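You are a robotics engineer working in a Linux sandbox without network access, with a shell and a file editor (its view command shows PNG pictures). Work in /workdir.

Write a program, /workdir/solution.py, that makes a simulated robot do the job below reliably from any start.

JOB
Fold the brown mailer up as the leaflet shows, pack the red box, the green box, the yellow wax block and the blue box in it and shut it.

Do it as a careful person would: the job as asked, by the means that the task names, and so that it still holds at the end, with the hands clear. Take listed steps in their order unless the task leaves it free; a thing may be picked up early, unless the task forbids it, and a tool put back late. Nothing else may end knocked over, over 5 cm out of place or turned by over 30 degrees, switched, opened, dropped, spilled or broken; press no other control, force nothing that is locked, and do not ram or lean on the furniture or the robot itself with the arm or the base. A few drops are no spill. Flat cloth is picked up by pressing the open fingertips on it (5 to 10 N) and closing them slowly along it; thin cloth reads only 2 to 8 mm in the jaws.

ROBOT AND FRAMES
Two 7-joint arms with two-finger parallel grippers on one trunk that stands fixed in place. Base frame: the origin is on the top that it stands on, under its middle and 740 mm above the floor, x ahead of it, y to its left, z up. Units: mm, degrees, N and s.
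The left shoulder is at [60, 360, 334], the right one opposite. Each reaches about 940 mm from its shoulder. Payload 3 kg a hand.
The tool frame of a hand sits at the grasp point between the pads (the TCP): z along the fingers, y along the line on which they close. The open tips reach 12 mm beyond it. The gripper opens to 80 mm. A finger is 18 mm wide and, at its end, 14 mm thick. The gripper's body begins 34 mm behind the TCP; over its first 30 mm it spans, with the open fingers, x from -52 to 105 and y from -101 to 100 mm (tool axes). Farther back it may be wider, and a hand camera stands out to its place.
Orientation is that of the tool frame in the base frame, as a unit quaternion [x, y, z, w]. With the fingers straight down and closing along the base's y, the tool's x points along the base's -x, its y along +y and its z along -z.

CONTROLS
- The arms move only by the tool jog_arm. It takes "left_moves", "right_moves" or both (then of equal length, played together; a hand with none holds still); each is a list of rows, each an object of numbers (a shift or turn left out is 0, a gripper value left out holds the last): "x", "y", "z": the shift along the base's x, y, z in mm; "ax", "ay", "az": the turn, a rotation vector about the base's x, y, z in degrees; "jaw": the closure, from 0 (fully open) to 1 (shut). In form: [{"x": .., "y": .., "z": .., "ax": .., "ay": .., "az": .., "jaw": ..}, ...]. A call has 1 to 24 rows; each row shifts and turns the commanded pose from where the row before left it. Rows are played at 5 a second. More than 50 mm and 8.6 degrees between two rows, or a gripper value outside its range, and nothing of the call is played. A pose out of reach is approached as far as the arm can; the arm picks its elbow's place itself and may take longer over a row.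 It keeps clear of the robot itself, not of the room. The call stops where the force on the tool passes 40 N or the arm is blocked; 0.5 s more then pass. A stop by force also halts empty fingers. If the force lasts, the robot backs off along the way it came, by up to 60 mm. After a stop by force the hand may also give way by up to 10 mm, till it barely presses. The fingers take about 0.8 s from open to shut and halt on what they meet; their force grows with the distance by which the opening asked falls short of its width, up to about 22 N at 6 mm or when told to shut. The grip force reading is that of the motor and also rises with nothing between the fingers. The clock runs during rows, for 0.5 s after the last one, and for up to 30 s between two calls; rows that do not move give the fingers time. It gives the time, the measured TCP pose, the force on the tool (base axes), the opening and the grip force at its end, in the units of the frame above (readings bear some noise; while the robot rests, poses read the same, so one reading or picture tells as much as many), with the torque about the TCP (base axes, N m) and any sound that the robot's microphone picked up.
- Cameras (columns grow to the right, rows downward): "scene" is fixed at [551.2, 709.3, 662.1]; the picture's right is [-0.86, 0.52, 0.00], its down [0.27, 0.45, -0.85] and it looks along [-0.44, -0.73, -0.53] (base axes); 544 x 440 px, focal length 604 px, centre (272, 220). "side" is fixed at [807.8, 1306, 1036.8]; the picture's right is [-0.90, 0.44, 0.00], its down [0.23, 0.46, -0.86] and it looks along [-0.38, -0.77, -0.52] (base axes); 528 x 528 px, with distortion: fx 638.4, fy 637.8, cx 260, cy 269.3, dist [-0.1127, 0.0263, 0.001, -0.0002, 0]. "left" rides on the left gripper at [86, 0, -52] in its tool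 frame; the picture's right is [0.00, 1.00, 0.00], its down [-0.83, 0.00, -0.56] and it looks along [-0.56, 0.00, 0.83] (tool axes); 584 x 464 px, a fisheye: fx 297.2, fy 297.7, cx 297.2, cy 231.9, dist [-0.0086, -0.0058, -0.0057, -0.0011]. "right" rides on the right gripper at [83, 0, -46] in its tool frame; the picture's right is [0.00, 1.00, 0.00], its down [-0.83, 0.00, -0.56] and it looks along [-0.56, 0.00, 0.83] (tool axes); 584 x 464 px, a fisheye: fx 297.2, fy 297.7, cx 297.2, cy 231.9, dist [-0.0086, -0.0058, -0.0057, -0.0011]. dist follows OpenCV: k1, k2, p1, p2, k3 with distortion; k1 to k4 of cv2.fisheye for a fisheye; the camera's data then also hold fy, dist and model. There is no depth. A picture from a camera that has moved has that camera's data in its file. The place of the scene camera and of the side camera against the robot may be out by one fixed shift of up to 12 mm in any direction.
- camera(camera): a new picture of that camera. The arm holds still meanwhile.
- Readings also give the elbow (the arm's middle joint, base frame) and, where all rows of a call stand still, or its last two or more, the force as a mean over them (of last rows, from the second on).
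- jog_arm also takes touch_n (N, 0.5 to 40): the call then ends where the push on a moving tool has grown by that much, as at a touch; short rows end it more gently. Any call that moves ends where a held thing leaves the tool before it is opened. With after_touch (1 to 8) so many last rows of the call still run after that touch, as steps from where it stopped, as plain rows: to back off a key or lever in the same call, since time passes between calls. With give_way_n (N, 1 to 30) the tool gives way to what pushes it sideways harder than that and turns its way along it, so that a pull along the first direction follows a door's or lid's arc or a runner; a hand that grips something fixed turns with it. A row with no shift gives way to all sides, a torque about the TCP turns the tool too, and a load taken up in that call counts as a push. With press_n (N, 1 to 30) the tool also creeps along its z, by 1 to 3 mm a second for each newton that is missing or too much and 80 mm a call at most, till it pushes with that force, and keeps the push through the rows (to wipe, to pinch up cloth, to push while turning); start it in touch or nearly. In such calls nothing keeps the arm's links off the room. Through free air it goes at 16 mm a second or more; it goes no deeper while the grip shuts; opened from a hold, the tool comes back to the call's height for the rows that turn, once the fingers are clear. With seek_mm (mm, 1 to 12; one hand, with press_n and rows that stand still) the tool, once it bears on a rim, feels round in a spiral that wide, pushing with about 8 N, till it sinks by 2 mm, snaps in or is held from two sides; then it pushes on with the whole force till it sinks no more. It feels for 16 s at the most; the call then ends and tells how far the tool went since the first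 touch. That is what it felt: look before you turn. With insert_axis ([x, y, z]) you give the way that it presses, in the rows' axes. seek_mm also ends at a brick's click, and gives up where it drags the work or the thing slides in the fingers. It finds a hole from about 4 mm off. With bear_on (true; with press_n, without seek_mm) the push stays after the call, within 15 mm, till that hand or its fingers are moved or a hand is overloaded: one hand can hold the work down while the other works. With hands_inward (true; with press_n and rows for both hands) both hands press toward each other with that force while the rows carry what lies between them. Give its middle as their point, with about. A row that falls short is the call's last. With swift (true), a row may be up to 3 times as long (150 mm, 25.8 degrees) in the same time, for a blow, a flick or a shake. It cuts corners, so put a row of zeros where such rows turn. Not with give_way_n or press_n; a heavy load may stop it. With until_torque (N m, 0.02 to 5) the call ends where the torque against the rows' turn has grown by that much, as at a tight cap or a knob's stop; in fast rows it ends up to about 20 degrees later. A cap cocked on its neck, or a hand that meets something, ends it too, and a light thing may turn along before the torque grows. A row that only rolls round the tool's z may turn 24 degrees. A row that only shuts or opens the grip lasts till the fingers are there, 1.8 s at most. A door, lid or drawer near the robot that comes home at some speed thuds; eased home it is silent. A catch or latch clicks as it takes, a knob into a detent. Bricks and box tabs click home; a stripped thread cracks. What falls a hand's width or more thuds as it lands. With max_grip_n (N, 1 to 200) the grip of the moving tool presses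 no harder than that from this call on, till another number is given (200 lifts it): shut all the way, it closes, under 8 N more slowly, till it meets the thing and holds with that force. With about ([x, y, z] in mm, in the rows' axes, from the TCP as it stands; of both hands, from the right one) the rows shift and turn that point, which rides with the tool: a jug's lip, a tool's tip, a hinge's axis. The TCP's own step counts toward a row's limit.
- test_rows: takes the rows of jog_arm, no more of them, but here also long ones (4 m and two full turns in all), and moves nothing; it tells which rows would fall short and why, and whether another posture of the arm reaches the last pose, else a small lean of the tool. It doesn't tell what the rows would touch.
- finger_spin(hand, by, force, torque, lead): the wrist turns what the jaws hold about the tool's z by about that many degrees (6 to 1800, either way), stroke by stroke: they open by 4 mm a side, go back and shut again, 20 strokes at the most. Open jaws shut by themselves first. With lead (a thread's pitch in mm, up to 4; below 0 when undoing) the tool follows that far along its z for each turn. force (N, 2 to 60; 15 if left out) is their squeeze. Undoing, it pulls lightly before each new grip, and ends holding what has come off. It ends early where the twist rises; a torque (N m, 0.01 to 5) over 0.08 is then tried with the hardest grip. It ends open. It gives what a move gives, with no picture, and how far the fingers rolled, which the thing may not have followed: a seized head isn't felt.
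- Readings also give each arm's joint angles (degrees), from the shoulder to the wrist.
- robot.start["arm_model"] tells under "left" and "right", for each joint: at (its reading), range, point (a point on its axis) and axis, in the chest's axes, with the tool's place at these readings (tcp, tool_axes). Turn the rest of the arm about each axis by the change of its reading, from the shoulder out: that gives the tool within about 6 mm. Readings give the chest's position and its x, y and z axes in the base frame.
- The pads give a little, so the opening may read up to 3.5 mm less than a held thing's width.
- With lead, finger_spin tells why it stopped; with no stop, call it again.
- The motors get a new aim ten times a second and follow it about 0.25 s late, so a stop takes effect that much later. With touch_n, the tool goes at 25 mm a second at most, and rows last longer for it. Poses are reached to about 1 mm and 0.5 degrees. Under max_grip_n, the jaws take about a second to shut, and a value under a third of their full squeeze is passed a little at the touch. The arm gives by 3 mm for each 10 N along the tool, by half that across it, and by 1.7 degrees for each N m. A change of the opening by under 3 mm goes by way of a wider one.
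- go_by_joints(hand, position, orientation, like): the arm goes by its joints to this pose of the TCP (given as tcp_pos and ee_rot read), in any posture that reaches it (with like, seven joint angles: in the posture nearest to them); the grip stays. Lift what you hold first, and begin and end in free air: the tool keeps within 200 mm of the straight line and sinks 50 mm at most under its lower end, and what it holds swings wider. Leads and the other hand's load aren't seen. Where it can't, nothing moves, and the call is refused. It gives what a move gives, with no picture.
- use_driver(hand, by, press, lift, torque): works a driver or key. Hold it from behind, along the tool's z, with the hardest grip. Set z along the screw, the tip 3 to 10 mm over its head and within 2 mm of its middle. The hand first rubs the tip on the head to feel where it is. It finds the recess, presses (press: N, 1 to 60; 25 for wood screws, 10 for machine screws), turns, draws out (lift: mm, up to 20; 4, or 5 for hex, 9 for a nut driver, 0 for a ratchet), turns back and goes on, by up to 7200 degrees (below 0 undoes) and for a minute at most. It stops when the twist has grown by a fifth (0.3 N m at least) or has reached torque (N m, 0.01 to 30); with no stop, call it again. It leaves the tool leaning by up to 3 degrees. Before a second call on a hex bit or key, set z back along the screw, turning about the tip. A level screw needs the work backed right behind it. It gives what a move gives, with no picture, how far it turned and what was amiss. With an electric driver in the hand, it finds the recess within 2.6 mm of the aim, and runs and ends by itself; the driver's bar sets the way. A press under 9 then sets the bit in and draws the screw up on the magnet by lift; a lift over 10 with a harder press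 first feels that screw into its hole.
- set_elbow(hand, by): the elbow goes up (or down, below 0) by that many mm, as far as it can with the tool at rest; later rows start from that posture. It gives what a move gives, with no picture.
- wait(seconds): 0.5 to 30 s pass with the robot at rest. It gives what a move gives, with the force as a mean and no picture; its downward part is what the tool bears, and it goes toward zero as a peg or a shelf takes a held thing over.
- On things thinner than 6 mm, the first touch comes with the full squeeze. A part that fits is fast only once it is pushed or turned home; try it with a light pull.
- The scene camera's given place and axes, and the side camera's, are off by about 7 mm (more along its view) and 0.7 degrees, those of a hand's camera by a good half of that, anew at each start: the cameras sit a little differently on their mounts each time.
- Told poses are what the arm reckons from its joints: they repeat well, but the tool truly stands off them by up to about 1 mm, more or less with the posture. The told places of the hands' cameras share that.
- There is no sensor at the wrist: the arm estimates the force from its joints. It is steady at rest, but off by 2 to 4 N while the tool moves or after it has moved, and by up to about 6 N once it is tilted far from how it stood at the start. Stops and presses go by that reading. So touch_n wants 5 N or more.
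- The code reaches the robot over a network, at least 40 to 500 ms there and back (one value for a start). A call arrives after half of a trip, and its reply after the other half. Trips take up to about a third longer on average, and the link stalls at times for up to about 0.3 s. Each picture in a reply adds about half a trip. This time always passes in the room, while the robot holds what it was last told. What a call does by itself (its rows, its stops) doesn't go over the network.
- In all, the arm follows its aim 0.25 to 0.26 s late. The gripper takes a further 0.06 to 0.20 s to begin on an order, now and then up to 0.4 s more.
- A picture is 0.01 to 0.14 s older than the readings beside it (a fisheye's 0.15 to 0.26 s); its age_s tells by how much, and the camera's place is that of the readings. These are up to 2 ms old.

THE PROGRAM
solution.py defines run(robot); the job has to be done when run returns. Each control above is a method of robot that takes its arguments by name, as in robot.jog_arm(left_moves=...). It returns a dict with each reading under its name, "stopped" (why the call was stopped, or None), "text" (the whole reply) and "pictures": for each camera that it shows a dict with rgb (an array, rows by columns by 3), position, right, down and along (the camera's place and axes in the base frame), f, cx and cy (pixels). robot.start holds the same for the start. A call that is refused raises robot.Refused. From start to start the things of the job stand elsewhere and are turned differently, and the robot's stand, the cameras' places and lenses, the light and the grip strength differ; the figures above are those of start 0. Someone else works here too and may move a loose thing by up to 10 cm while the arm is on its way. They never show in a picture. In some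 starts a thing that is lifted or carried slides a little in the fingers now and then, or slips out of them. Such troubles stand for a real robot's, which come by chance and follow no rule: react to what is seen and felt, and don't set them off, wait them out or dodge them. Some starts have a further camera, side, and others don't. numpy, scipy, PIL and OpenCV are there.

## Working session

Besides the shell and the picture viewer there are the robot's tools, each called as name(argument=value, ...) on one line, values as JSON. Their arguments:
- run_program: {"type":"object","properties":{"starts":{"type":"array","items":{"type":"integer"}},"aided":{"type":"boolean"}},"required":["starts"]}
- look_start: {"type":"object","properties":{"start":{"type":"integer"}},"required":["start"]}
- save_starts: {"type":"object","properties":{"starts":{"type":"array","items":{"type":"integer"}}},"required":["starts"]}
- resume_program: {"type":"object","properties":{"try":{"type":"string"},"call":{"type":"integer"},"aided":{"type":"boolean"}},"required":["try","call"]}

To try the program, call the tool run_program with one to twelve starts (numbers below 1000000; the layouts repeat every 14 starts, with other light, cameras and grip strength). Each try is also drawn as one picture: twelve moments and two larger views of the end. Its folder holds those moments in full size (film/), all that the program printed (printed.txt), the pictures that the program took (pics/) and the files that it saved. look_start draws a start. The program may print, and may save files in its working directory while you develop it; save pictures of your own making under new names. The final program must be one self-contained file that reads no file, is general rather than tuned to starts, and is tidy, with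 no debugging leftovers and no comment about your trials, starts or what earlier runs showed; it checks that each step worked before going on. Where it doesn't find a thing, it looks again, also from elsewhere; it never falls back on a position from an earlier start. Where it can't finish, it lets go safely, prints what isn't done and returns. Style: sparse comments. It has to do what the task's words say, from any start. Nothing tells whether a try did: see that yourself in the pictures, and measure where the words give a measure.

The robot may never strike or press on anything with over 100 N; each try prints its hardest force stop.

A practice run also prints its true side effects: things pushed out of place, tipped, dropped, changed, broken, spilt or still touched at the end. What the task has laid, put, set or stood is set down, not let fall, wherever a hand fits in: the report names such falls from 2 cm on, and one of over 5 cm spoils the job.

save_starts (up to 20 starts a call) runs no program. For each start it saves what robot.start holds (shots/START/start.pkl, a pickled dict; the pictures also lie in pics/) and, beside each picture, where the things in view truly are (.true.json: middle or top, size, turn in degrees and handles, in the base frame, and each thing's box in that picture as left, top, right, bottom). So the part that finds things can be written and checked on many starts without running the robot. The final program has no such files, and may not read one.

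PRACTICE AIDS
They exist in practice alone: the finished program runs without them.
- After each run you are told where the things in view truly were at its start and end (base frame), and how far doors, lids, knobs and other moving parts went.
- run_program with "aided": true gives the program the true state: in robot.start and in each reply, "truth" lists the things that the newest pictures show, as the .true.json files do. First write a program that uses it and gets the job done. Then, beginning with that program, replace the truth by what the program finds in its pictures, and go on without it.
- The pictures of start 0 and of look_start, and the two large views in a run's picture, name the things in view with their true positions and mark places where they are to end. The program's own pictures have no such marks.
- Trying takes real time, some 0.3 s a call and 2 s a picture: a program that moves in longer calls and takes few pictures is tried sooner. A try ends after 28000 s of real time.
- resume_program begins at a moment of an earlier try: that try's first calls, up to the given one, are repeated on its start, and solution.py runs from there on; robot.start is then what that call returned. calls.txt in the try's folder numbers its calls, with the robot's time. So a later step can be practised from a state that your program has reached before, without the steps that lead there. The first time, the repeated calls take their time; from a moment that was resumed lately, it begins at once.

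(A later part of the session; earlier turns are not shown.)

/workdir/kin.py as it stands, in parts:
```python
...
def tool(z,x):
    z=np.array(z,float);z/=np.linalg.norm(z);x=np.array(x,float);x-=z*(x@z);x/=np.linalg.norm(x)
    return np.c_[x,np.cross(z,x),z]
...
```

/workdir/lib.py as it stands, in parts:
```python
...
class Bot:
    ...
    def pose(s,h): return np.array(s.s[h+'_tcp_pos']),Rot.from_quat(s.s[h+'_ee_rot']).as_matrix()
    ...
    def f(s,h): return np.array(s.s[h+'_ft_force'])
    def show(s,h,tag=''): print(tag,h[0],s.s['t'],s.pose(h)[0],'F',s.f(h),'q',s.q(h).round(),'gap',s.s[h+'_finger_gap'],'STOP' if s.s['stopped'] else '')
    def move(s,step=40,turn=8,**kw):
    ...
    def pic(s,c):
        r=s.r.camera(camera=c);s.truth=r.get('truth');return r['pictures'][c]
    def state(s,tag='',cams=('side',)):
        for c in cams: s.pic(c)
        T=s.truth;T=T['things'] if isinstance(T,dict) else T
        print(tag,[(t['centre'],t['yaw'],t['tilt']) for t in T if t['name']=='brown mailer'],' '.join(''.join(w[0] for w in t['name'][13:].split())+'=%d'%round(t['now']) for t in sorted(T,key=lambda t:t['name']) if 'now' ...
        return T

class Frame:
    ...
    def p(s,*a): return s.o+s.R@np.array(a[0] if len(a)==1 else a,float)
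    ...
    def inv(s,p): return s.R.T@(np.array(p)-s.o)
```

View /workdir/runs/007_start10/film.png

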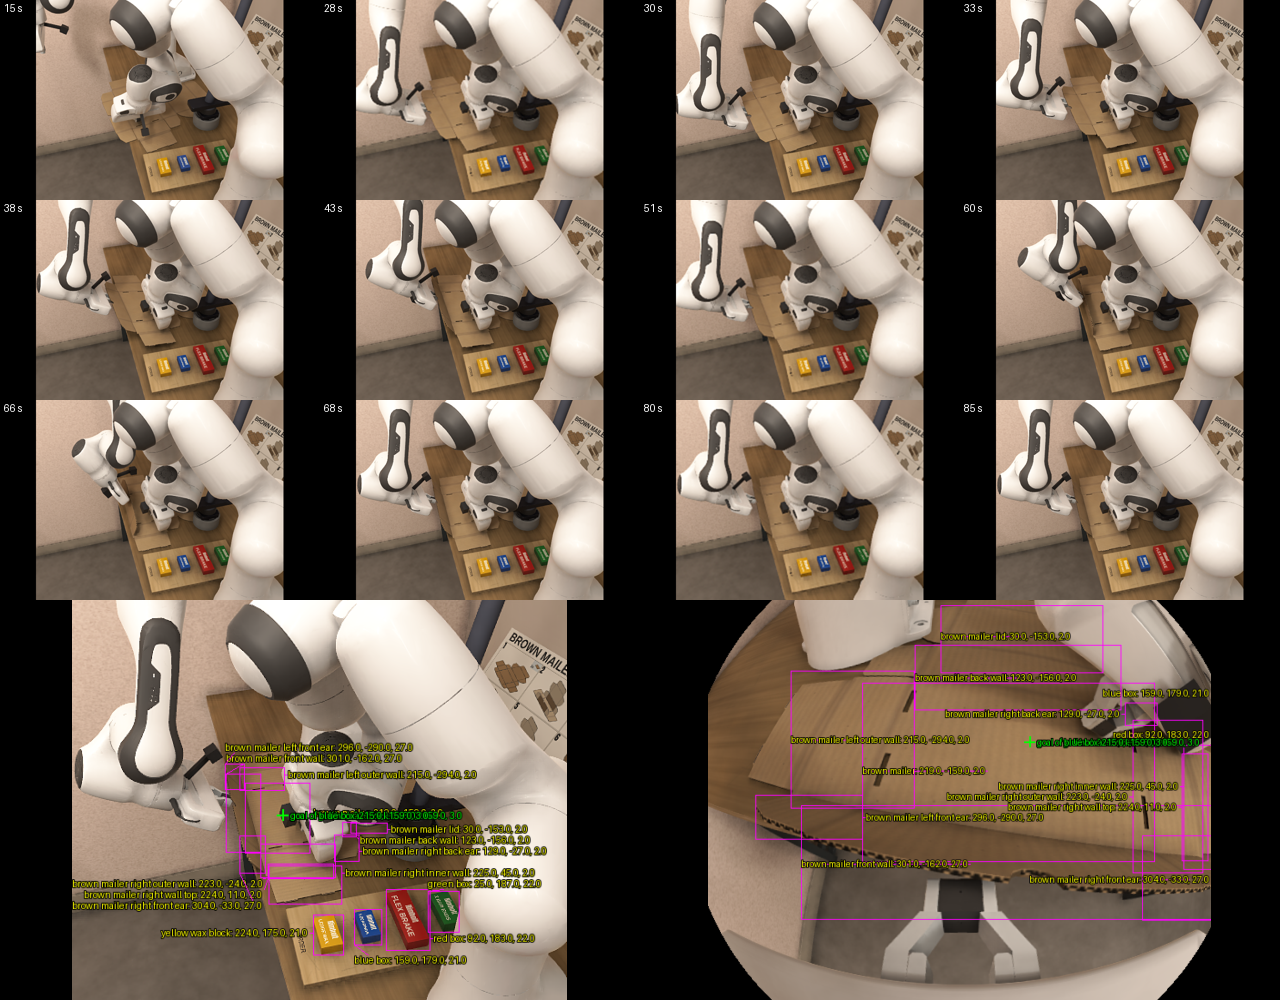

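```bash
cd /workdir; head -6 runs/007_start10/printed.txt
```

```text
 l 20.1 [189.9 -98.7  18.6] F [ 0.4  0.7 13.8] q [ 37.  43.  41. 146.  35. -34.  37.] gap 0.0 
 r 22.2 [ 455.2 -151.5  100.7] F [1.8 1.3 2.8] q [ 18.  42.   4.  98.  11. 102.  11.] gap 0.0 
 r 25.0 [ 353.  -187.7  -27.9] F [2.1 0.6 0.9] q [ 19.  47.   4. 117.  11.  78.   7.] gap 0.0 
 r 27.8 [ 355.6 -185.5    8.2] F [ 2.5  1.7 -0.5] q [ 18.  42.   4. 119.  11.  81.   7.] gap 0.0 
20 [([231.0, -153.0, 6.0], 98.0, 4)] bw=4 fw=10 lfe=0 low=0 l=0 rbe=0 rfe=0 riw=0 row=0 rwt=0
 r 30.3 [ 351.  -186.8  -17.4] F [1.5 0.1 3.3] q [ 19.  45.   4. 118.  11.  79.   7.] gap 0.0 
```

```bash
cd /workdir; cat > solution.py <<'E'
import sys;sys.path.insert(0,'/workdir')
from lib import *
def run(robot):
    b=Bot(robot);M=Frame(219,-159,88)
    def arc(a,r=48,off=12): 
        t=np.radians(np.interp(a,[0,60,150],[27,27,50]))
        Rr=M.t([0,np.cos(t),-np.sin(t)],[0,1,1]);tip=Rr[:,2]*3
        a=np.radians(a);return M.p(0,-63.5-r*np.cos(a)-off*np.sin(a),1.5+r*np.sin(a)-off*np.cos(a))-tip,Rr
    b.move(right=(M.p(0,-160,50),None));b.state('free',cams=('right',))
    b.move(left=[(b.pose('left')[0]+[0,0,20],None),(M.p(10,55,40),None),(M.p(10,55,22),None)])
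    b.s=robot.jog_arm(left_moves=[{}]*6,press_n=28,bear_on=True,insert_axis=[0,0,-1]);b.show('left')
    for A in (120,140,160,172):
        b.move(right=[arc(0,90,30),arc(0,50,30)],step=20);b.show('right')
        a0=0
        for a in (60,90,A,90):
            b.move(right=[arc(x) for x in np.linspace(a0,a,8)[1:]]+[(None,None)]*3,step=10);b.show('right');b.state(a,cams=('right',));a0=a
        b.move(right=(M.p(0,-160,50),None),step=10);b.state('free',cams=('right',))
        robot.wait(seconds=10);b.state('free',cams=('right',))
E
```

```text
(no output)
```

resume_program(try="007_start10", call=62, aided=true)

```text
start 10: the program ran to its end; ended at 195 s after 56 calls; force stops 2, the hardest at 44 N; side effects: mailer is still touched; picture: runs/008_start10/film.png
truly, at the start (base frame, mm): brown mailer middle [200.0, -164.0, 2.0], turned 100.0 degrees; red box middle [92.0, 183.0, 22.0], turned 87.0 degrees; brown mailer inside top [196.0, -164.0, 3.0], turned 100.0 degrees; green box middle [25.0, 187.0, 22.0], turned 87.0 degrees; yellow wax block middle [224.0, 175.0, 21.0], turned 87.0 degrees; blue box middle [159.0, 179.0, 21.0], turned 87.0 degrees; brown mailer front wall middle [293.0, -148.0, 2.0], turned to 0.0 degrees (shut 90.0, open 0.0); brown mailer left front ear middle [314.0, -275.0, 2.0], turned to -0.0 degrees (shut 90.0, open 0.0); brown mailer right front ear middle [271.0, -21.0, 2.0], turned to -0.0 degrees (shut 90.0, open 0.0); brown mailer left outer wall middle [222.0, -297.0, 2.0], turned to 0.0 degrees (shut 90.0, open 0.0)
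truly, at the end (base frame, mm): brown mailer middle [207.0, -161.0, 2.0], turned 87.0 degrees; red box middle [92.0, 183.0, 22.0], turned 87.0 degrees; brown mailer inside top [203.0, -161.0, 3.0], turned 87.0 degrees; green box middle [25.0, 187.0, 22.0], turned 87.0 degrees; yellow wax block middle [224.0, 175.0, 21.0], turned 87.0 degrees; blue box middle [159.0, 179.0, 21.0], turned 87.0 degrees; brown mailer back wall middle [111.0, -157.0, 2.0], turned to 0.0 degrees (shut 90.0, open 0.0); brown mailer front wall middle [275.0, -165.0, 33.0], turned to 82.2 degrees (shut 90.0, open 0.0); brown mailer right back ear middle [119.0, -28.0, 2.0], turned to 0.8 degrees (shut 90.0, open 0.0); brown mailer right outer wall middle [213.0, -26.0, 2.0], turned to 0.1 degrees (shut 90.0, open 0.0); brown mailer lid middle [17.0, -152.0, 2.0], turned to -0.0 degrees (shut 90.0, open 0.0); brown mailer left back ear middle [106.0, -285.0, 2.0], turned to 0.3 degrees (shut 90.0, open 0.0); brown mailer left outer wall middle [200.0, -296.0, 2.0], turned to 0.0 degrees (shut 90.0, open 0.0); brown mailer right front ear middle [289.0, -38.0, 30.0], turned to -16.9 degrees (shut 90.0, open 0.0); brown mailer right wall top middle [215.0, 8.0, 2.0], turned to -0.1 degrees (shut 90.0, open 0.0); brown mailer left front ear middle [277.0, -292.0, 30.0], turned to -16.9 degrees (shut 90.0, open 0.0)
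truly, parts that move: brown mailer front wall turns from 90 (shut) to 0 (open) degrees: 0 at the start, 0 to 148.8 on the way, 82.2 at the end; brown mailer left front ear turns from 90 (shut) to 0 (open) degrees: -0 at the start, -32.8 to -0 on the way, -16.9 at the end; brown mailer right front ear turns from 90 (shut) to 0 (open) degrees: -0 at the start, -32.8 to -0 on the way, -16.9 at the end; brown mailer left outer wall turns from 90 (shut) to 0 (open) degrees: 0 at the start, 0 to 0.4 on the way, 0 at the end; brown mailer right outer wall turns from 90 (shut) to 0 (open) degrees: 0 at the start, 0 to 1.9 on the way, 0.1 at the end; brown mailer right wall top turns from 90 (shut) to 0 (open) degrees: -0 at the start, -0.1 to -0 on the way, -0.1 at the end; brown mailer right inner wall turns from 90 (shut) to 0 (open) degrees: -0 at the start, -0 to -0 on the way, -0 at the end; brown mailer right back ear turns from 90 (shut) to 0 (open) degrees: 0 at the start, 0 to 0.8 on the way, 0.8 at the end
[219.0, -159.0, 2.0], 88.0, 0)] bw=0 fw=72 lbe=0 lfe=-1 low=0 l=0 rbe=1 rfe=-1 row=0 rwt=0
 r 143.2 [ 335.4 -163.4  -25.8] F [3.5 0.8 4.3] q [ 16.  46.   7. 121.  19.  74.  10.] gap 0.0 
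 r 146.2 [ 319.8 -162.6   37.5] F [0.6 0.  2.1] q [ 16.  34.   8. 128.  20.  78.  12.] gap 0.0 
60 [([219.0, -159.0, 2.0], 88.0, 0)] bw=0 fw=72 lbe=0 lfe=-1 low=0 l=0 rbe=1 rfe=-1 row=0 rwt=0
 r 148.8 [ 296.6 -162.2   51.6] F [ 4.8 -0.2  1.6] q [ 17.  26.   9. 138.  21.  69.  11.] gap 0.0 
90 [([219.0, -159.0, 2.0], 88.0, 0)] bw=0 fw=94 lbe=0 lfe=-1 low=0 l=0 rbe=1 rfe=-1 row=0 rwt=0
 r 151.5 [ 251.9 -159.1   37.8] F [17.1 -2.  16.1] q [ 22.  16.  13. 155.  27.  46.  12.] gap 0.0 
160 [([219.0, -159.0, 2.0], 88.0, 0)] bw=0 fw=149 lbe=0 lfe=-33 low=0 l=0 rbe=1 rfe=-33 row=0 rwt=0
  ! ['stopped in row 2 (left hand): the force on the tool passed its limit at 40 N (the readings are from after the stop)']
 r 152.5 [ 251.9 -158.8   38.9] F [1.9 2.  7.5] q [ 22.  16.  13. 154.  27.  46.  12.] gap 0.0 STOP
90 [([212.0, -159.0, 1.0], 88.0, 0)] bw=0 fw=141 lbe=0 lfe=-18 low=0 l=0 rbe=1 rfe=-18 row=1 rwt=0
free [([212.0, -160.0, 2.0], 88.0, 0)] bw=0 fw=80 lbe=0 lfe=-16 low=0 l=0 rbe=1 rfe=-16 row=1 rwt=0
free [([212.0, -160.0, 2.0], 88.0, 0)] bw=0 fw=80 lbe=0 lfe=-16 low=0 l=0 rbe=1 rfe=-16 row=0 rwt=0
 r 168.2 [ 335.3 -162.6  -27.6] F [1.8 1.5 1.4] q [ 15.  46.   8. 121.  18.  74.  11.] gap 0.0 
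 r 171.2 [ 319.2 -162.3   38.4] F [2.1 1.7 2.7] q [ 15.  34.   9. 128.  19.  78.  12.] gap 0.0 
60 [([212.0, -160.0, 2.0], 88.0, 0)] bw=0 fw=80 lbe=0 lfe=-16 low=0 l=0 rbe=1 rfe=-16 row=0 rwt=0
 r 173.9 [ 297.7 -161.9   51.4] F [2.3 1.8 1.3] q [ 16.  26.  10. 138.  21.  69.  12.] gap 0.0 
90 [([212.0, -160.0, 2.0], 88.0, 0)] bw=0 fw=85 lbe=0 lfe=-16 low=0 l=0 rbe=1 rfe=-16 row=0 rwt=0
  ! ['stopped in row 15 (right hand): the force on the tool passed its limit at 44 N (the readings are from after the stop)']
 r 177.8 [ 248.3 -159.5   37.9] F [3.9 2.  4.9] q [ 20.  16.  15. 155.  27.  45.  12.] gap 0.5 STOP
172 [([210.0, -161.0, 1.0], 87.0, 0)] bw=0 fw=143 lbe=0 lfe=-23 low=0 l=0 rbe=1 rfe=-23 row=0 rwt=0
 r 181.7 [ 296.  -162.3   51.4] F [1.7 1.1 1.9] q [ 16.  26.  10. 138.  21.  69.  12.] gap 0.0 
90 [([207.0, -161.0, 2.0], 87.0, 0)] bw=0 fw=82 lbe=0 lfe=-17 low=0 l=0 rbe=1 rfe=-17 row=0 rwt=0
free [([207.0, -161.0, 2.0], 87.0, 0)] bw=0 fw=82 lbe=0 lfe=-17 low=0 l=0 rbe=1 rfe=-17 row=0 rwt=0
free [([207.0, -161.0, 2.0], 87.0, 0)] bw=0 fw=82 lbe=0 lfe=-17 low=0 l=0 rbe=1 rfe=-17 row=0 rwt=0
```

```bash
cd /workdir; head -24 runs/008_start10/printed.txt | sed -e 's/ q \[.*//' -e 's/lbe.*//'
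```

```text
free [([219.0, -159.0, 2.0], 88.0, 0)] bw=0 fw=56 lfe=0 l=0 rbe=1 rfe=0 riw=0 rlw=0 row=0 rwt=0
 l 89.7 [ 164.7 -146.5   17.1] F [-2.5  0.9 27.6]
 r 91.4 [ 335.4 -162.5  -27.2] F [1.2 0.9 0.5]
 r 94.4 [ 319.5 -163.4   38.3] F [3.8 2.2 1.6]
60 [([219.0, -159.0, 2.0], 88.0, 0)] bw=0 fw=63 
 r 97.1 [ 297.2 -161.2   51.1] F [ 4.7  0.1 -0.3]
90 [([219.0, -159.0, 3.0], 88.0, 1)] bw=1 fw=92 
 r 99.8 [ 272.1 -161.3   51. ] F [ 6.4 -0.9  1.1]
120 [([219.0, -159.0, 3.0], 88.0, 1)] bw=1 fw=120 
 r 102.4 [ 296.1 -161.4   51.4] F [ 1.6 -0.2  2.8]
90 [([219.0, -159.0, 2.0], 88.0, 0)] bw=0 fw=94 
free [([219.0, -159.0, 2.0], 88.0, 0)] bw=0 fw=64 
free [([219.0, -159.0, 2.0], 88.0, 0)] bw=0 fw=64 
 r 117.4 [ 334.4 -162.3  -26.9] F [2.5 1.2 2.8]
 r 120.3 [ 319.7 -162.4   37.9] F [ 2.4 -0.3  1.5]
60 [([219.0, -159.0, 2.0], 88.0, 0)] bw=0 fw=64 
 r 123.0 [ 297.9 -161.6   51.3] F [3.  3.2 0.8]
90 [([219.0, -159.0, 2.0], 88.0, 1)] bw=1 fw=92 
 r 125.6 [ 257.2 -160.2   44.9] F [9.2 2.4 4.4]
140 [([219.0, -159.0, 2.0], 88.0, 0)] bw=0 fw=137 
 r 128.3 [ 294.4 -161.9   50.6] F [3.5 2.7 1.8]
90 [([219.0, -159.0, 2.0], 88.0, 0)] bw=0 fw=96 
free [([219.0, -159.0, 2.0], 88.0, 0)] bw=0 fw=73 
free [([219.0, -159.0, 2.0], 88.0, 0)] bw=0 fw=72 
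```

```bash
cd /workdir
cat > solution.py <<'E'
import sys;sys.path.insert(0,'/workdir')
from lib import *
def run(robot):
    b=Bot(robot);M=Frame(219,-159,88)
    def arc(a,r=48,off=12): 
        t=np.radians(np.interp(a,[0,60,150],[27,27,50]))
        Rr=M.t([0,np.cos(t),-np.sin(t)],[0,1,1]);tip=Rr[:,2]*3
        a=np.radians(a);return M.p(0,-63.5-r*np.cos(a)-off*np.sin(a),1.5+r*np.sin(a)-off*np.cos(a))-tip,Rr
    b.move(left=[(b.pose('left')[0]+[0,0,20],None),(M.p(10,55,40),None),(M.p(10,55,22),None)])
    b.s=robot.jog_arm(left_moves=[{}]*6,press_n=28,bear_on=True,insert_axis=[0,0,-1]);b.show('left')
    for w in (0,0,0,30):
        b.move(right=[arc(x) for x in np.linspace(50,135,9)],step=15)
        if w: robot.wait(seconds=w)
        b.state(w,cams=('right',))
        b.move(right=[arc(x) for x in np.linspace(135,50,9)],step=15);b.state('free',cams=('right',))
    b.move(right=(M.p(-50,-250,200),None),left=(M.p(10,55,60),None))
    R=M.t([0,0,-1],[-1,0,0])
    for g,F,d in [(0,4,-1),(80,4,1),(80,15,-1),(80,2,1)]:
        b.move(left=[(M.p(130,0,60),R,g),(M.p(130,0,20),R,g)])
        b.s=robot.jog_arm(left_moves=[{}]*5,press_n=F);b.show('left')
        b.s=robot.jog_arm(left_moves=[{'y':4*d}]*6,press_n=F);b.show('left');b.state((g,F),cams=('left',))
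E
```

```text
(no output)
```

resume_program(try="007_start10", call=62, aided=true)

```text
start 10: the program ran to its end; ended at 161 s after 36 calls; force stops 1, the hardest at 40 N; side effects: none; picture: runs/009_start10/film.png
truly, at the start (base frame, mm): brown mailer middle [200.0, -164.0, 2.0], turned 100.0 degrees; red box middle [92.0, 183.0, 22.0], turned 87.0 degrees; brown mailer inside top [196.0, -164.0, 3.0], turned 100.0 degrees; green box middle [25.0, 187.0, 22.0], turned 87.0 degrees; yellow wax block middle [224.0, 175.0, 21.0], turned 87.0 degrees; blue box middle [159.0, 179.0, 21.0], turned 87.0 degrees; brown mailer front wall middle [293.0, -148.0, 2.0], turned to 0.0 degrees (shut 90.0, open 0.0); brown mailer left front ear middle [314.0, -275.0, 2.0], turned to -0.0 degrees (shut 90.0, open 0.0); brown mailer right front ear middle [271.0, -21.0, 2.0], turned to -0.0 degrees (shut 90.0, open 0.0); brown mailer left outer wall middle [222.0, -297.0, 2.0], turned to 0.0 degrees (shut 90.0, open 0.0)
truly, at the end (base frame, mm): brown mailer middle [206.0, -183.0, 2.0], turned 88.0 degrees; red box middle [92.0, 183.0, 22.0], turned 87.0 degrees; brown mailer inside top [202.0, -182.0, 3.0], turned 88.0 degrees; green box middle [25.0, 187.0, 22.0], turned 87.0 degrees; yellow wax block middle [224.0, 175.0, 21.0], turned 87.0 degrees; blue box middle [159.0, 179.0, 21.0], turned 87.0 degrees; brown mailer right wall top middle [212.0, -13.0, 2.0], turned to 0.0 degrees (shut 90.0, open 0.0); brown mailer right inner wall middle [213.0, 21.0, 3.0], turned to 0.0 degrees (shut 90.0, open 0.0); brown mailer right outer wall middle [211.0, -48.0, 2.0], turned to 0.6 degrees (shut 90.0, open 0.0); brown mailer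 right front ear middle [289.0, -57.0, 28.0], turned to -1.6 degrees (shut 90.0, open 0.0); brown mailer right back ear middle [116.0, -50.0, 2.0], turned to 1.3 degrees (shut 90.0, open 0.0); brown mailer front wall middle [284.0, -186.0, 29.0], turned to 62.4 degrees (shut 90.0, open 0.0); brown mailer back wall middle [110.0, -179.0, 2.0], turned to -0.1 degrees (shut 90.0, open 0.0); order board middle [129.0, 181.0, 6.0], turned 87.0 degrees; brown mailer right lid wing middle [19.0, -60.0, 2.0], turned to 1.2 degrees (shut 90.0, open 0.0); brown mailer lid middle [16.0, -175.0, 2.0], turned to 0.0 degrees (shut 90.0, open 0.0)
truly, parts that move: brown mailer front wall turns from 90 (shut) to 0 (open) degrees: 0 at the start, 0 to 134 on the way, 62.4 at the end; brown mailer left front ear turns from 90 (shut) to 0 (open) degrees: -0 at the start, -0.4 to -0 on the way, -0.3 at the end; brown mailer right front ear turns from 90 (shut) to 0 (open) degrees: -0 at the start, -7 to -0 on the way, -1.6 at the end; brown mailer left outer wall turns from 90 (shut) to 0 (open) degrees: 0 at the start, 0 to 0.3 on the way, 0.1 at the end; brown mailer right outer wall turns from 90 (shut) to 0 (open) degrees: 0.4 at the start, 0 to 1.3 on the way, 0.6 at the end; brown mailer back wall turns from 90 (shut) to 0 (open) degrees: 0 at the start, -0.1 to 0.1 on the way, -0.1 at the end; brown mailer right back ear turns from 90 (shut) to 0 (open) degrees: 0.7 at the start, 0.7 to 1.3 on the way, 1.3 at the end; brown mailer right wall top turns from 90 (shut) to 0 (open) degrees: -0 at the start, -0 to -0 on the way, 0 at the end
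 l 88.6 [ 165.1 -146.4   17.4] F [-2.7  1.3 27.2] q [ 50.  42.  34. 139.  38. -29.  41.] gap 0.0 
0 [([219.0, -159.0, 2.0], 88.0, 0)] bw=0 fw=134 lbe=0 lfe=0 low=0 l=0 rbe=1 rfe=0 row=0 rwt=0
free [([219.0, -159.0, 2.0], 88.0, 0)] bw=0 fw=68 lbe=0 lfe=0 low=0 l=0 rbe=1 rfe=0 row=0 rwt=0
0 [([219.0, -159.0, 2.0], 88.0, 0)] bw=0 fw=134 lbe=0 lfe=0 low=0 l=0 rbe=1 rfe=0 row=0 rwt=0
free [([219.0, -159.0, 2.0], 88.0, 0)] bw=0 fw=71 lbe=0 lfe=0 low=0 l=0 rbe=1 rfe=0 row=0 rwt=0
0 [([219.0, -159.0, 2.0], 88.0, 0)] bw=0 fw=134 lbe=0 lfe=0 low=0 l=0 rbe=1 rfe=0 row=0 rwt=0
free [([219.0, -159.0, 2.0], 88.0, 0)] bw=0 fw=74 lbe=0 lfe=0 low=0 l=0 rbe=1 rfe=0 row=0 rwt=0
30 [([219.0, -160.0, 2.0], 88.0, 0)] bw=0 fw=133 lbe=0 lfe=0 low=0 l=0 rbe=1 rfe=0 row=0 rwt=0
free [([219.0, -160.0, 2.0], 88.0, 0)] bw=0 fw=78 lbe=0 lfe=0 low=0 l=0 rbe=1 rfe=0 row=0 rwt=0
  ! ['stopped in row 12 (left hand): the force on the tool passed its limit at 40 N (the readings are from after the stop)']
 l 145.8 [224.3 -28.3  24.7] F [-0.2 -1.2  4.2] q [122.  33. -43. 144.  65.  24. 109.] gap 0.0 
 l 147.6 [224.7 -52.7  24.4] F [-0.5 -0.2  5.5] q [122.  35. -43. 140.  62.  26. 113.] gap 0.0 
(0, 4) [([214.0, -168.0, 2.0], 87.0, 0)] bw=0 fw=72 low=0 l=0 rbe=1 rfe=0 riw=0 rlw=0 row=0 rwt=0
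 l 150.3 [223.8 -29.5  21. ] F [ 2.5 -1.2  4.3] q [120.  33. -41. 144.  64.  23. 110.] gap 79.9 
 l 152.1 [223.2  -5.3  20.6] F [-0.3 -2.2  3. ] q [119.  31. -40. 147.  66.  21. 106.] gap 79.9 
(80, 4) [([217.0, -166.0, 2.0], 91.0, 0)] bw=0 fw=66 lfe=0 rbe=1 rfe=-2 riw=0 rlw=1 row=1 rwt=0
 l 154.9 [225.9 -30.1  18.5] F [ 3.9  1.5 11.6] q [122.  35. -42. 143.  68.  23. 108.] gap 79.9 
 l 156.7 [224.2 -53.3  15.9] F [ 2.   0.7 11.5] q [121.  37. -42. 139.  65.  26. 111.] gap 79.9 
(80, 15) [([205.0, -181.0, 2.0], 87.0, 0)] bw=0 fw=57 l=0 rbe=1 rfe=-7 riw=0 rlw=1 row=0 rwt=0
 l 159.5 [222.7 -28.8  18.4] F [0.4 0.5 3.6] q [120.  34. -42. 143.  64.  25. 109.] gap 79.9 
 l 161.2 [222.8  -4.9  18.1] F [ 2.  -1.3  1.9] q [120.  32. -41. 146.  67.  23. 106.] gap 79.9 
(80, 2) [([206.0, -183.0, 2.0], 88.0, 0)] bw=0 fw=62 l=0 rbe=1 rfe=-2 riw=0 rlw=1 row=1 rwt=0
```

```bash
cd /workdir; cat > solution.py <<'E'
import sys;sys.path.insert(0,'/workdir')
from lib import *
def frame(b):
    t=[t for t in b.state('',cams=('left',)) if t['name']=='brown mailer'][0];return Frame(*t['centre'][:2],t['yaw'])
def run(robot):
    b=Bot(robot);M=Frame(200,-164,99.7)
    R=tool([0,0,-1],[0,1,0])
    b.move(left=[([400,100,250],R,0),(M.p(60,0,60),R)],right=([550,-300,250],None,0))
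    for g,F,d in [(0,4,1),(80,4,-1),(80,15,1),(80,2,-1),(80,28,1)]:
        p=np.array([190,-110,20]);b.move(left=[(b.pose('left')[0]+[0,0,8],R),(p,R,g)]+[(p,R,g)]*3)
        b.s=robot.jog_arm(left_moves=[{}]*5,press_n=F)
        b.s=robot.jog_arm(left_moves=[{'x':4*d}]*6,press_n=F);b.show('left',(g,F));M=frame(b)
    R=M.t([-.3,0,-1],[1,0,0])
    b.move(left=[(b.pose('left')[0]+[0,0,20],None),(M.p(150,30,40),R,0),(M.p(150,30,20),R)])
    b.s=robot.jog_arm(left_moves=[{}]*6,press_n=28,bear_on=True,insert_axis=[0,0,-1]);b.show('left')
    R=M.t([0,.45,-1],[0,-1,0])
    b.move(right=[(M.p(-215,-200,150),M.t([0,.3,-1],[-1,0,0]),80),(M.p(-210,-45,60),R),(M.p(-210,-45,22),R)]);b.show('right')
    b.s=robot.jog_arm(right_moves=[{}]*5,press_n=5,insert_axis=[0,0,-1]);b.show('right');b.pic('right')
    z=b.pose('right')[0][2]+1
    b.move(right=(M.p(-210,-45,z),R));b.show('right')
    b.move(right=(M.p(-190,-45,z),R),touch_n=8,step=2);b.show('right');p=M.inv(b.pose('right')[0]);print(p)
    for dz,du in [(5,1),(12,2),(20,5),(30,9)]:
        b.move(right=(M.p(p+[du,0,dz]),R),step=3);b.show('right');b.state(cams=('right',))
E
```

```text
(no output)
```

run_program(starts=[10], aided=true)

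```text
start 10: the program ran to its end; ended at 72 s after 41 calls; force stops 2, the hardest at 40 N; side effects: mailer right side is still touched; picture: runs/010_start10/film.png
truly, at the start (base frame, mm): brown mailer middle [200.0, -164.0, 2.0], turned 100.0 degrees; red box middle [92.0, 183.0, 22.0], turned 87.0 degrees; brown mailer inside top [196.0, -164.0, 3.0], turned 100.0 degrees; green box middle [25.0, 187.0, 22.0], turned 87.0 degrees; yellow wax block middle [224.0, 175.0, 21.0], turned 87.0 degrees; blue box middle [159.0, 179.0, 21.0], turned 87.0 degrees; brown mailer front wall middle [293.0, -148.0, 2.0], turned to 0.0 degrees (shut 90.0, open 0.0); brown mailer left front ear middle [314.0, -275.0, 2.0], turned to -0.0 degrees (shut 90.0, open 0.0); brown mailer right front ear middle [271.0, -21.0, 2.0], turned to -0.0 degrees (shut 90.0, open 0.0); brown mailer left outer wall middle [222.0, -297.0, 2.0], turned to 0.0 degrees (shut 90.0, open 0.0)
truly, at the end (base frame, mm): brown mailer middle [203.0, -165.0, 2.0], turned 100.0 degrees; red box middle [92.0, 183.0, 22.0], turned 87.0 degrees; brown mailer inside top [199.0, -166.0, 3.0], turned 100.0 degrees; green box middle [25.0, 187.0, 22.0], turned 87.0 degrees; yellow wax block middle [224.0, 175.0, 21.0], turned 87.0 degrees; blue box middle [159.0, 179.0, 21.0], turned 87.0 degrees; brown mailer right outer wall middle [180.0, -32.0, 1.0], turned to -0.1 degrees (shut 90.0, open 0.0); brown mailer right wall top middle [174.0, 2.0, 1.0], turned to 1.0 degrees (shut 90.0, open 0.0); brown mailer right inner wall middle [169.0, 36.0, 2.0], turned to -0.0 degrees (shut 90.0, open 0.0); brown mailer right back ear middle [88.0, -54.0, 2.0], turned to 0.0 degrees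 (shut 90.0, open 0.0); brown mailer right front ear middle [274.0, -23.0, 2.0], turned to 0.0 degrees (shut 90.0, open 0.0); brown mailer back wall middle [108.0, -181.0, 2.0], turned to 0.0 degrees (shut 90.0, open 0.0); brown mailer right lid wing middle [-5.0, -83.0, 2.0], turned to 0.0 degrees (shut 90.0, open 0.0); brown mailer front wall middle [297.0, -149.0, 2.0], turned to 0.0 degrees (shut 90.0, open 0.0); order board middle [129.0, 181.0, 6.0], turned 87.0 degrees; brown mailer lid middle [16.0, -197.0, 2.0], turned to -0.0 degrees (shut 90.0, open 0.0)
truly, parts that move: brown mailer front wall turns from 90 (shut) to 0 (open) degrees: 0 at the start, 0 to 0 on the way, 0 at the end; brown mailer left front ear turns from 90 (shut) to 0 (open) degrees: -0 at the start, -0 to -0 on the way, 0 at the end; brown mailer right front ear turns from 90 (shut) to 0 (open) degrees: -0 at the start, -0 to -0 on the way, 0 at the end; brown mailer left outer wall turns from 90 (shut) to 0 (open) degrees: 0 at the start, 0 to 0.1 on the way, 0 at the end; brown mailer right outer wall turns from 90 (shut) to 0 (open) degrees: 0 at the start, -0.1 to 0 on the way, -0.1 at the end; brown mailer right wall top turns from 90 (shut) to 0 (open) degrees: 0 at the start, 0 to 1 on the way, 1 at the end; brown mailer back wall turns from 90 (shut) to 0 (open) degrees: -0 at the start, -0 to -0 on the way, 0 at the end; brown mailer right back ear turns from 90 (shut) to 0 (open) degrees: 0 at the start, 0 to 0 on the way, 0 at the end
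110.    16.1] F [ 0.9 -1.3  2.1] q [ 58.  29.  15. 137. -28.  16.   8.] gap 79.7 
 [([200.0, -164.0, 2.0], 100.0, 0)] bw=0 fw=0 low=0 l=0 rbe=0 rfe=0 riw=0 rlw=0 row=0 rwt=0
(80, 15) l 20.8 [ 197.4 -110.6   15.2] F [0.  0.3 3.3] q [ 54.  30.  16. 135. -27.  17.   3.] gap 79.7 STOP
 [([202.0, -164.0, 2.0], 100.0, 0)] bw=0 fw=0 lfe=0 low=0 l=0 rbe=0 rfe=0 riw=0 row=0 rwt=0
(80, 2) l 25.7 [ 165.8 -110.    21. ] F [ 1.  -2.6  1.3] q [ 57.  28.  16. 137. -27.  17.   7.] gap 79.7 
 [([202.0, -164.0, 2.0], 100.0, 0)] bw=0 fw=0 low=0 l=0 rbe=0 rfe=0 riw=0 rlw=0 row=0 rwt=0
(80, 28) l 29.9 [ 190.  -111.5   15.7] F [ 1.3 -3.2  4.4] q [ 55.  30.  16. 136. -27.  17.   4.] gap 79.7 STOP
 [([203.0, -165.0, 2.0], 100.0, 0)] bw=0 fw=0 low=0 l=0 rbe=0 rfe=0 riw=0 rlw=0 row=0 rwt=0
 l 32.3 [148.1 -21.6  17.2] F [ 0.5 -1.5  7. ] q [ 89.  28. -17. 160. -22. -25.  17.] gap 0.0 
  ! ['stopped in row 2 (left hand): the arm was blocked (hand on something outside)']
 r 33.1 [ 549.3 -299.8  250.3] F [ 2.4  0.4 -0.8] q [ 13.  -3.  -6. 135.  -0.  48.   7.] gap 58.0 STOP
 r 33.8 [ 548.9 -299.7  250.3] F [ 1.6  0.5 -0.6] q [ 13.  -3.  -6. 135.  -0.  48.   7.] gap 79.7 STOP
  ! ['stopped in row 1 (left hand): the arm was blocked (hand on something outside)']
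 r 34.5 [ 548.9 -299.7  250.3] F [ 1.7  0.9 -0.5] q [ 13.  -3.  -6. 135.  -0.  48.   7.] gap 79.7 STOP
 r 65.2 [ 304.  -336.8  249.9] F [2.5 2.6 0.3] q [-53. -65.  61. 159.  36.  91. 119.] gap 79.7 
[-186.7  -69.6  249.9]
  ! ["right hand out of reach, approached as far as the arm can: row 1 (row 1: the arm would meet the robot's body; short by 2.0 mm and 6.0 degrees)"]
 r 66.0 [ 304.  -336.8  249.9] F [2.7 2.4 0.3] q [-53. -65.  61. 159.  36.  91. 119.] gap 79.7 
 [([203.0, -165.0, 2.0], 100.0, 0)] bw=0 fw=0 l=0 rbe=0 rfe=0 riw=0 rlw=0 row=0 rwt=1
  ! ["right hand out of reach, approached as far as the arm can: row 1 (row 1: the arm would meet the robot's body; short by 2.0 mm and 4.0 degrees)"]
 r 66.8 [ 304.  -336.8  249.9] F [2.7 2.5 0.5] q [-53. -65.  61. 159.  36.  91. 119.] gap 79.7 
 [([203.0, -165.0, 2.0], 100.0, 0)] bw=0 fw=0 l=0 rbe=0 rfe=0 riw=0 rlw=0 row=0 rwt=1
 r 68.9 [ 304.  -336.8  249.9] F [2.7 2.5 0.6] q [-53. -65.  61. 159.  36.  91. 119.] gap 79.7 
 [([203.0, -165.0, 2.0], 100.0, 0)] bw=0 fw=0 l=0 rbe=0 rfe=0 riw=0 rlw=0 row=0 rwt=1
 r 71.8 [ 304.  -336.8  249.9] F [2.7 2.3 0.7] q [-53. -65.  61. 159.  36.  91. 119.] gap 79.7 
 [([203.0, -165.0, 2.0], 100.0, 0)] bw=0 fw=0 l=0 rbe=0 rfe=0 riw=0 rlw=0 row=0 rwt=1
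```

```bash
cd /workdir; cat > solution.py <<'E'
import sys;sys.path.insert(0,'/workdir')
from lib import *
def run(robot):
    b=Bot(robot);M=Frame(219,-159,88)
    def arc(a,r=48,off=12): 
        t=np.radians(np.interp(a,[0,60,150],[27,27,50]))
        Rr=M.t([0,np.cos(t),-np.sin(t)],[0,1,1]);tip=Rr[:,2]*3
        a=np.radians(a);return M.p(0,-63.5-r*np.cos(a)-off*np.sin(a),1.5+r*np.sin(a)-off*np.cos(a))-tip,Rr
    def fw():
        b.pic('right');T=b.truth;T=T['things'] if isinstance(T,dict) else T
        return [t['now'] for t in T if t['name'].endswith('front wall')]
    b.move(left=[(b.pose('left')[0]+[0,0,20],None),(M.p(10,55,40),None),(M.p(10,55,22),None)])
    b.s=robot.jog_arm(left_moves=[{}]*6,press_n=28,bear_on=True,insert_axis=[0,0,-1]);b.show('left')
    for n,lo in [(0,0),(6,115),(3,90),(3,70),(3,70),(3,70)]:
        w=[arc(x) for x in np.linspace(50,135,9)]+[arc(x) for x in np.r_[np.linspace(135,lo,4),np.linspace(lo,135,4)]]*n
        b.move(right=w,step=25);a=fw();F=b.f('right')
        b.move(right=[arc(x) for x in np.linspace(135,50,9)],step=15);print(n,lo,a,F,fw())
    for i in range(3): robot.wait(seconds=20);print(fw())
E
```

```text
(no output)
```

resume_program(try="007_start10", call=62, aided=true)

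```text
start 10: the program ran to its end; ended at 212 s after 38 calls; force stops 0; side effects: mailer is still touched; picture: runs/011_start10/film.png
truly, at the start (base frame, mm): brown mailer middle [200.0, -164.0, 2.0], turned 100.0 degrees; red box middle [92.0, 183.0, 22.0], turned 87.0 degrees; brown mailer inside top [196.0, -164.0, 3.0], turned 100.0 degrees; green box middle [25.0, 187.0, 22.0], turned 87.0 degrees; yellow wax block middle [224.0, 175.0, 21.0], turned 87.0 degrees; blue box middle [159.0, 179.0, 21.0], turned 87.0 degrees; brown mailer front wall middle [293.0, -148.0, 2.0], turned to 0.0 degrees (shut 90.0, open 0.0); brown mailer left front ear middle [314.0, -275.0, 2.0], turned to -0.0 degrees (shut 90.0, open 0.0); brown mailer right front ear middle [271.0, -21.0, 2.0], turned to -0.0 degrees (shut 90.0, open 0.0); brown mailer left outer wall middle [222.0, -297.0, 2.0], turned to 0.0 degrees (shut 90.0, open 0.0)
truly, at the end (base frame, mm): brown mailer middle [220.0, -160.0, 2.0], turned 88.0 degrees; red box middle [92.0, 183.0, 22.0], turned 87.0 degrees; brown mailer inside top [216.0, -160.0, 3.0], turned 88.0 degrees; green box middle [25.0, 187.0, 22.0], turned 87.0 degrees; yellow wax block middle [224.0, 175.0, 21.0], turned 87.0 degrees; blue box middle [159.0, 179.0, 21.0], turned 87.0 degrees; brown mailer front wall middle [290.0, -162.0, 32.0], turned to 78.1 degrees (shut 90.0, open 0.0); brown mailer back wall middle [124.0, -157.0, 2.0], turned to 0.1 degrees (shut 90.0, open 0.0); brown mailer right back ear middle [130.0, -28.0, 2.0], turned to 0.6 degrees (shut 90.0, open 0.0); brown mailer right front ear middle [294.0, -34.0, 31.0], turned to -0.4 degrees (shut 90.0, open 0.0); brown mailer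 left front ear middle [286.0, -291.0, 31.0], turned to -0.4 degrees (shut 90.0, open 0.0); brown mailer right outer wall middle [224.0, -25.0, 2.0], turned to 0.3 degrees (shut 90.0, open 0.0); brown mailer lid middle [30.0, -154.0, 2.0], turned to -0.0 degrees (shut 90.0, open 0.0); brown mailer left back ear middle [121.0, -286.0, 2.0], turned to 0.0 degrees (shut 90.0, open 0.0); brown mailer left outer wall middle [215.0, -295.0, 2.0], turned to 0.1 degrees (shut 90.0, open 0.0); brown mailer right wall top middle [225.0, 10.0, 2.0], turned to -0.0 degrees (shut 90.0, open 0.0)
truly, parts that move: brown mailer front wall turns from 90 (shut) to 0 (open) degrees: 0 at the start, 0 to 133.8 on the way, 78.1 at the end; brown mailer left front ear turns from 90 (shut) to 0 (open) degrees: -0 at the start, -0.4 to -0 on the way, -0.4 at the end; brown mailer right front ear turns from 90 (shut) to 0 (open) degrees: -0 at the start, -0.5 to -0 on the way, -0.4 at the end; brown mailer left outer wall turns from 90 (shut) to 0 (open) degrees: 0 at the start, 0 to 0.3 on the way, 0.1 at the end; brown mailer right outer wall turns from 90 (shut) to 0 (open) degrees: 0.4 at the start, 0.3 to 0.4 on the way, 0.3 at the end; brown mailer back wall turns from 90 (shut) to 0 (open) degrees: 0 at the start, 0 to 0.4 on the way, 0.1 at the end; brown mailer right back ear turns from 90 (shut) to 0 (open) degrees: 0.7 at the start, 0.6 to 0.7 on the way, 0.6 at the end; brown mailer right wall top turns from 90 (shut) to 0 (open) degrees: -0 at the start, -0 to -0 on the way, -0 at the end
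 l 88.6 [ 165.1 -146.4   17.4] F [-2.7  1.3 27.2] q [ 50.  42.  34. 139.  38. -29.  41.] gap 0.0 
0 0 [133.4] [6.  1.3 1. ] [67.7]
6 115 [132.5] [7.6 2.  2.2] [75.0]
3 90 [133.6] [5.9 0.3 0.9] [76.6]
3 70 [133.8] [5.5 3.2 1. ] [77.4]
3 70 [133.2] [4.1 2.6 1.7] [77.8]
3 70 [133.3] [6.9 0.4 1.4] [78.2]
[78.1]
[78.1]
[78.1]
```

```bash
cd /workdir; head -5 runs/010_start10/printed.txt | cut -c1-120; head -22 runs/010_start10/calls.txt
```

```text
(0, 4) l 11.3 [ 213.6 -110.1   16.8] F [-1.3  1.4  3.2] q [ 52.  30.  16. 134. -26.  18.   1.] gap 0.0 
 [([200.0, -164.0, 2.0], 100.0, 0)] bw=0 fw=0 lbe=0 lfe=0 low=0 rbe=0 rfe=0 riw=0 row=0 rwt=0
(80, 4) l 16.3 [ 165.3 -110.    16.1] F [ 0.9 -1.3  2.1] q [ 58.  29.  15. 137. -28.  16.   8.] gap 79.7 
 [([200.0, -164.0, 2.0], 100.0, 0)] bw=0 fw=0 low=0 l=0 rbe=0 rfe=0 riw=0 rlw=0 row=0 rwt=0
(80, 15) l 20.8 [ 197.4 -110.6   15.2] F [0.  0.3 3.3] q [ 54.  30.  16. 135. -27.  17.   3.] gap 79.7 STOP
1 5.5 s jog_arm
2 8.0 s jog_arm
3 9.6 s jog_arm
4 11.3 s jog_arm
5 11.4 s camera
6 13.0 s jog_arm
7 14.6 s jog_arm
8 16.3 s jog_arm
9 16.4 s camera
10 18.0 s jog_arm
11 19.5 s jog_arm
12 20.8 s jog_arm
13 20.8 s camera
14 22.4 s jog_arm
15 24.0 s jog_arm
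16 25.7 s jog_arm
17 25.8 s camera
18 27.4 s jog_arm
19 28.9 s jog_arm
20 29.9 s jog_arm
21 29.9 s camera
22 31.6 s jog_arm
```

```bash
cd /workdir; python3 - <<'E'
s=open('lib.py').read()
s=s.replace("if 'now' in t and 'mailer' in t['name']))","if 'now' in t and 'mailer' in t['name'] and abs(t['now'])>1.5))")
open('lib.py','w').write(s)
E
cat > solution.py <<'E'
import sys;sys.path.insert(0,'/workdir')
from lib import *
def run(robot):
    b=Bot(robot)
    def j(tag,rows,**k):
        b.s=robot.jog_arm(left_moves=rows,**k);print(tag,b.pose('left')[0],b.f('left'),b.s['stopped'] or '')
    j('up',[{'z':3},{},{}])
    for i in range(4): j('dn',[{'z':-1},{'z':-1},{},{}])
    for i in range(3): j('x',[{'x':2}]*3+[{},{}])
    b.state(cams=('left',))
    j('up',[{'z':15},{},{}])
    for name,R,g in [('tiltx',tool([0,-.35,-1],[0,1,0]),80),('tiltx closed',tool([0,-.35,-1],[0,1,0]),0),('tilty',tool([-.15,0,-1],[0,1,0]),0)]:
        b.move(left=[([190,-110,30],R,g)]*4)
        b.move(left=[([190,-110,10],R,g)],step=1,touch_n=6);b.show('left',name)
        j('dn',[{'z':-1},{'z':-1},{'z':-1},{},{}])
        for i in range(2): j('x',[{'x':2}]*5+[{},{}])
        b.state(cams=('left',))
        j('up',[{'z':15},{},{}])
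E
```

```text
(no output)
```

resume_program(try="010_start10", call=9, aided=true)

```text
start 10: the program ran to its end; ended at 65 s after 31 calls; force stops 0; side effects: none; picture: runs/012_start10/film.png
truly, at the start (base frame, mm): brown mailer middle [200.0, -164.0, 2.0], turned 100.0 degrees; red box middle [92.0, 183.0, 22.0], turned 87.0 degrees; brown mailer inside top [196.0, -164.0, 3.0], turned 100.0 degrees; green box middle [25.0, 187.0, 22.0], turned 87.0 degrees; yellow wax block middle [224.0, 175.0, 21.0], turned 87.0 degrees; blue box middle [159.0, 179.0, 21.0], turned 87.0 degrees; brown mailer front wall middle [293.0, -148.0, 2.0], turned to 0.0 degrees (shut 90.0, open 0.0); brown mailer left front ear middle [314.0, -275.0, 2.0], turned to -0.0 degrees (shut 90.0, open 0.0); brown mailer right front ear middle [271.0, -21.0, 2.0], turned to -0.0 degrees (shut 90.0, open 0.0); brown mailer left outer wall middle [222.0, -297.0, 2.0], turned to 0.0 degrees (shut 90.0, open 0.0)
truly, at the end (base frame, mm): brown mailer middle [245.0, -171.0, 2.0], turned 97.0 degrees; red box middle [92.0, 183.0, 22.0], turned 87.0 degrees; brown mailer inside top [241.0, -172.0, 3.0], turned 97.0 degrees; green box middle [25.0, 187.0, 22.0], turned 87.0 degrees; yellow wax block middle [224.0, 175.0, 21.0], turned 87.0 degrees; blue box middle [159.0, 179.0, 21.0], turned 87.0 degrees; brown mailer right outer wall middle [228.0, -37.0, 2.0], turned to 0.0 degrees (shut 90.0, open 0.0); brown mailer right back ear middle [135.0, -56.0, 2.0], turned to 0.0 degrees (shut 90.0, open 0.0); brown mailer back wall middle [150.0, -184.0, 2.0], turned to 0.0 degrees (shut 90.0, open 0.0); brown mailer right wall top middle [223.0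, -3.0, 2.0], turned to -0.0 degrees (shut 90.0, open 0.0); brown mailer right front ear middle [322.0, -32.0, 2.0], turned to 0.0 degrees (shut 90.0, open 0.0); brown mailer front wall middle [340.0, -159.0, 2.0], turned to 0.0 degrees (shut 90.0, open 0.0); brown mailer right inner wall middle [219.0, 31.0, 2.0], turned to -0.0 degrees (shut 90.0, open 0.0); brown mailer right lid wing middle [41.0, -81.0, 2.0], turned to 0.0 degrees (shut 90.0, open 0.0); brown mailer lid middle [57.0, -196.0, 2.0], turned to 0.0 degrees (shut 90.0, open 0.0); brown mailer left outer wall middle [263.0, -305.0, 2.0], turned to 0.0 degrees (shut 90.0, open 0.0)
truly, parts that move: brown mailer front wall turns from 90 (shut) to 0 (open) degrees: 0 at the start, 0 to 0 on the way, 0 at the end; brown mailer left front ear turns from 90 (shut) to 0 (open) degrees: -0 at the start, -0 to -0 on the way, -0 at the end; brown mailer right front ear turns from 90 (shut) to 0 (open) degrees: -0 at the start, -0 to -0 on the way, 0 at the end; brown mailer left outer wall turns from 90 (shut) to 0 (open) degrees: 0 at the start, 0 to 0 on the way, 0 at the end; brown mailer right outer wall turns from 90 (shut) to 0 (open) degrees: 0 at the start, 0 to 0 on the way, 0 at the end; brown mailer right wall top turns from 90 (shut) to 0 (open) degrees: 0 at the start, 0 to 0 on the way, -0 at the end; brown mailer back wall turns from 90 (shut) to 0 (open) degrees: -0 at the start, -0 to -0 on the way, 0 at the end; brown mailer right back ear turns from 90 (shut) to 0 (open) degrees: 0 at the start, 0 to 0 on the way, 0 at the end
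up [ 165.5 -109.7   18.5] [ 0.7 -0.3  0.6] 
dn [ 165.4 -109.8   16.9] [ 0.3 -0.9  2.2] 
dn [ 165.7 -110.    15.3] [-0.3 -0.5  3.3] 
dn [ 165.7 -110.1   15.2] [0.  1.8 8.2] 
dn [ 165.7 -110.1   15.1] [-0.1  3.8 14. ] 
x [ 170.8 -111.    15.1] [-4.2  0.7 14.2] 
x [ 176.2 -110.4   15.1] [-5.3 -0.6 13.2] 
x [ 183.4 -111.1   15.2] [-3.8  0.  15.9] 
 [([206.0, -166.0, 2.0], 99.0, 0)] 
up [ 183.6 -109.6   25.5] [-0.5 -0.9  2.9] 
  ! ['stopped in row 15 (left hand): the force on the tool changed by as much as was asked']
tiltx l 34.3 [ 189.7 -110.4   17.6] F [2.1 0.1 7.2] q [ 66.  32.  -0. 144. -32. -15.   8.] gap 79.7 STOP
dn [ 189.7 -110.5   17.4] [ 1.6  1.6 14.8] 
x [ 199.6 -111.5   17.2] [-1.4 -1.3 10.4] 
x [ 208.4 -110.8   17.2] [-3.2 -1.6 12.6] 
 [([216.0, -168.0, 2.0], 99.0, 0)] 
up [ 210.4 -110.7   29.3] [-1.  -2.7  3.8] 
  ! ['stopped in row 15 (left hand): the force on the tool changed by as much as was asked']
tiltx closed l 46.0 [ 189.5 -109.8   17.3] F [ 0.9 -2.4  4.7] q [ 67.  32.  -1. 144. -31. -15.   8.] gap 0.0 STOP
dn [ 189.5 -109.9   17.1] [ 0.  -1.1 12.3] 
x [ 198.3 -110.1   17.3] [-2.6 -0.9 10.8] 
x [ 208.3 -110.6   17.3] [-4.1 -2.   9.8] 
 [([230.0, -171.0, 2.0], 98.0, 0)] 
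up [ 209.  -109.8   29.2] [1.6 0.  1.6] 
  ! ['stopped in row 17 (left hand): the force on the tool changed by as much as was asked']
tilty l 58.3 [ 190.6 -110.3   16.8] F [-0.8  0.5  3.4] q [ 35.  35.  32. 134. -28.  22.  -0.] gap 0.0 STOP
dn [ 190.6 -110.3   16. ] [-1.3  1.8 10.3] 
x [ 199.8 -110.5   16.2] [-2.8 -0.9 11.6] 
x [ 209.6 -110.7   15.9] [-3.2 -2.5 12.5] 
 [([245.0, -172.0, 2.0], 97.0, 0)] 
up [ 210.2 -110.2   28.8] [-0.3 -1.5  1.1]
```

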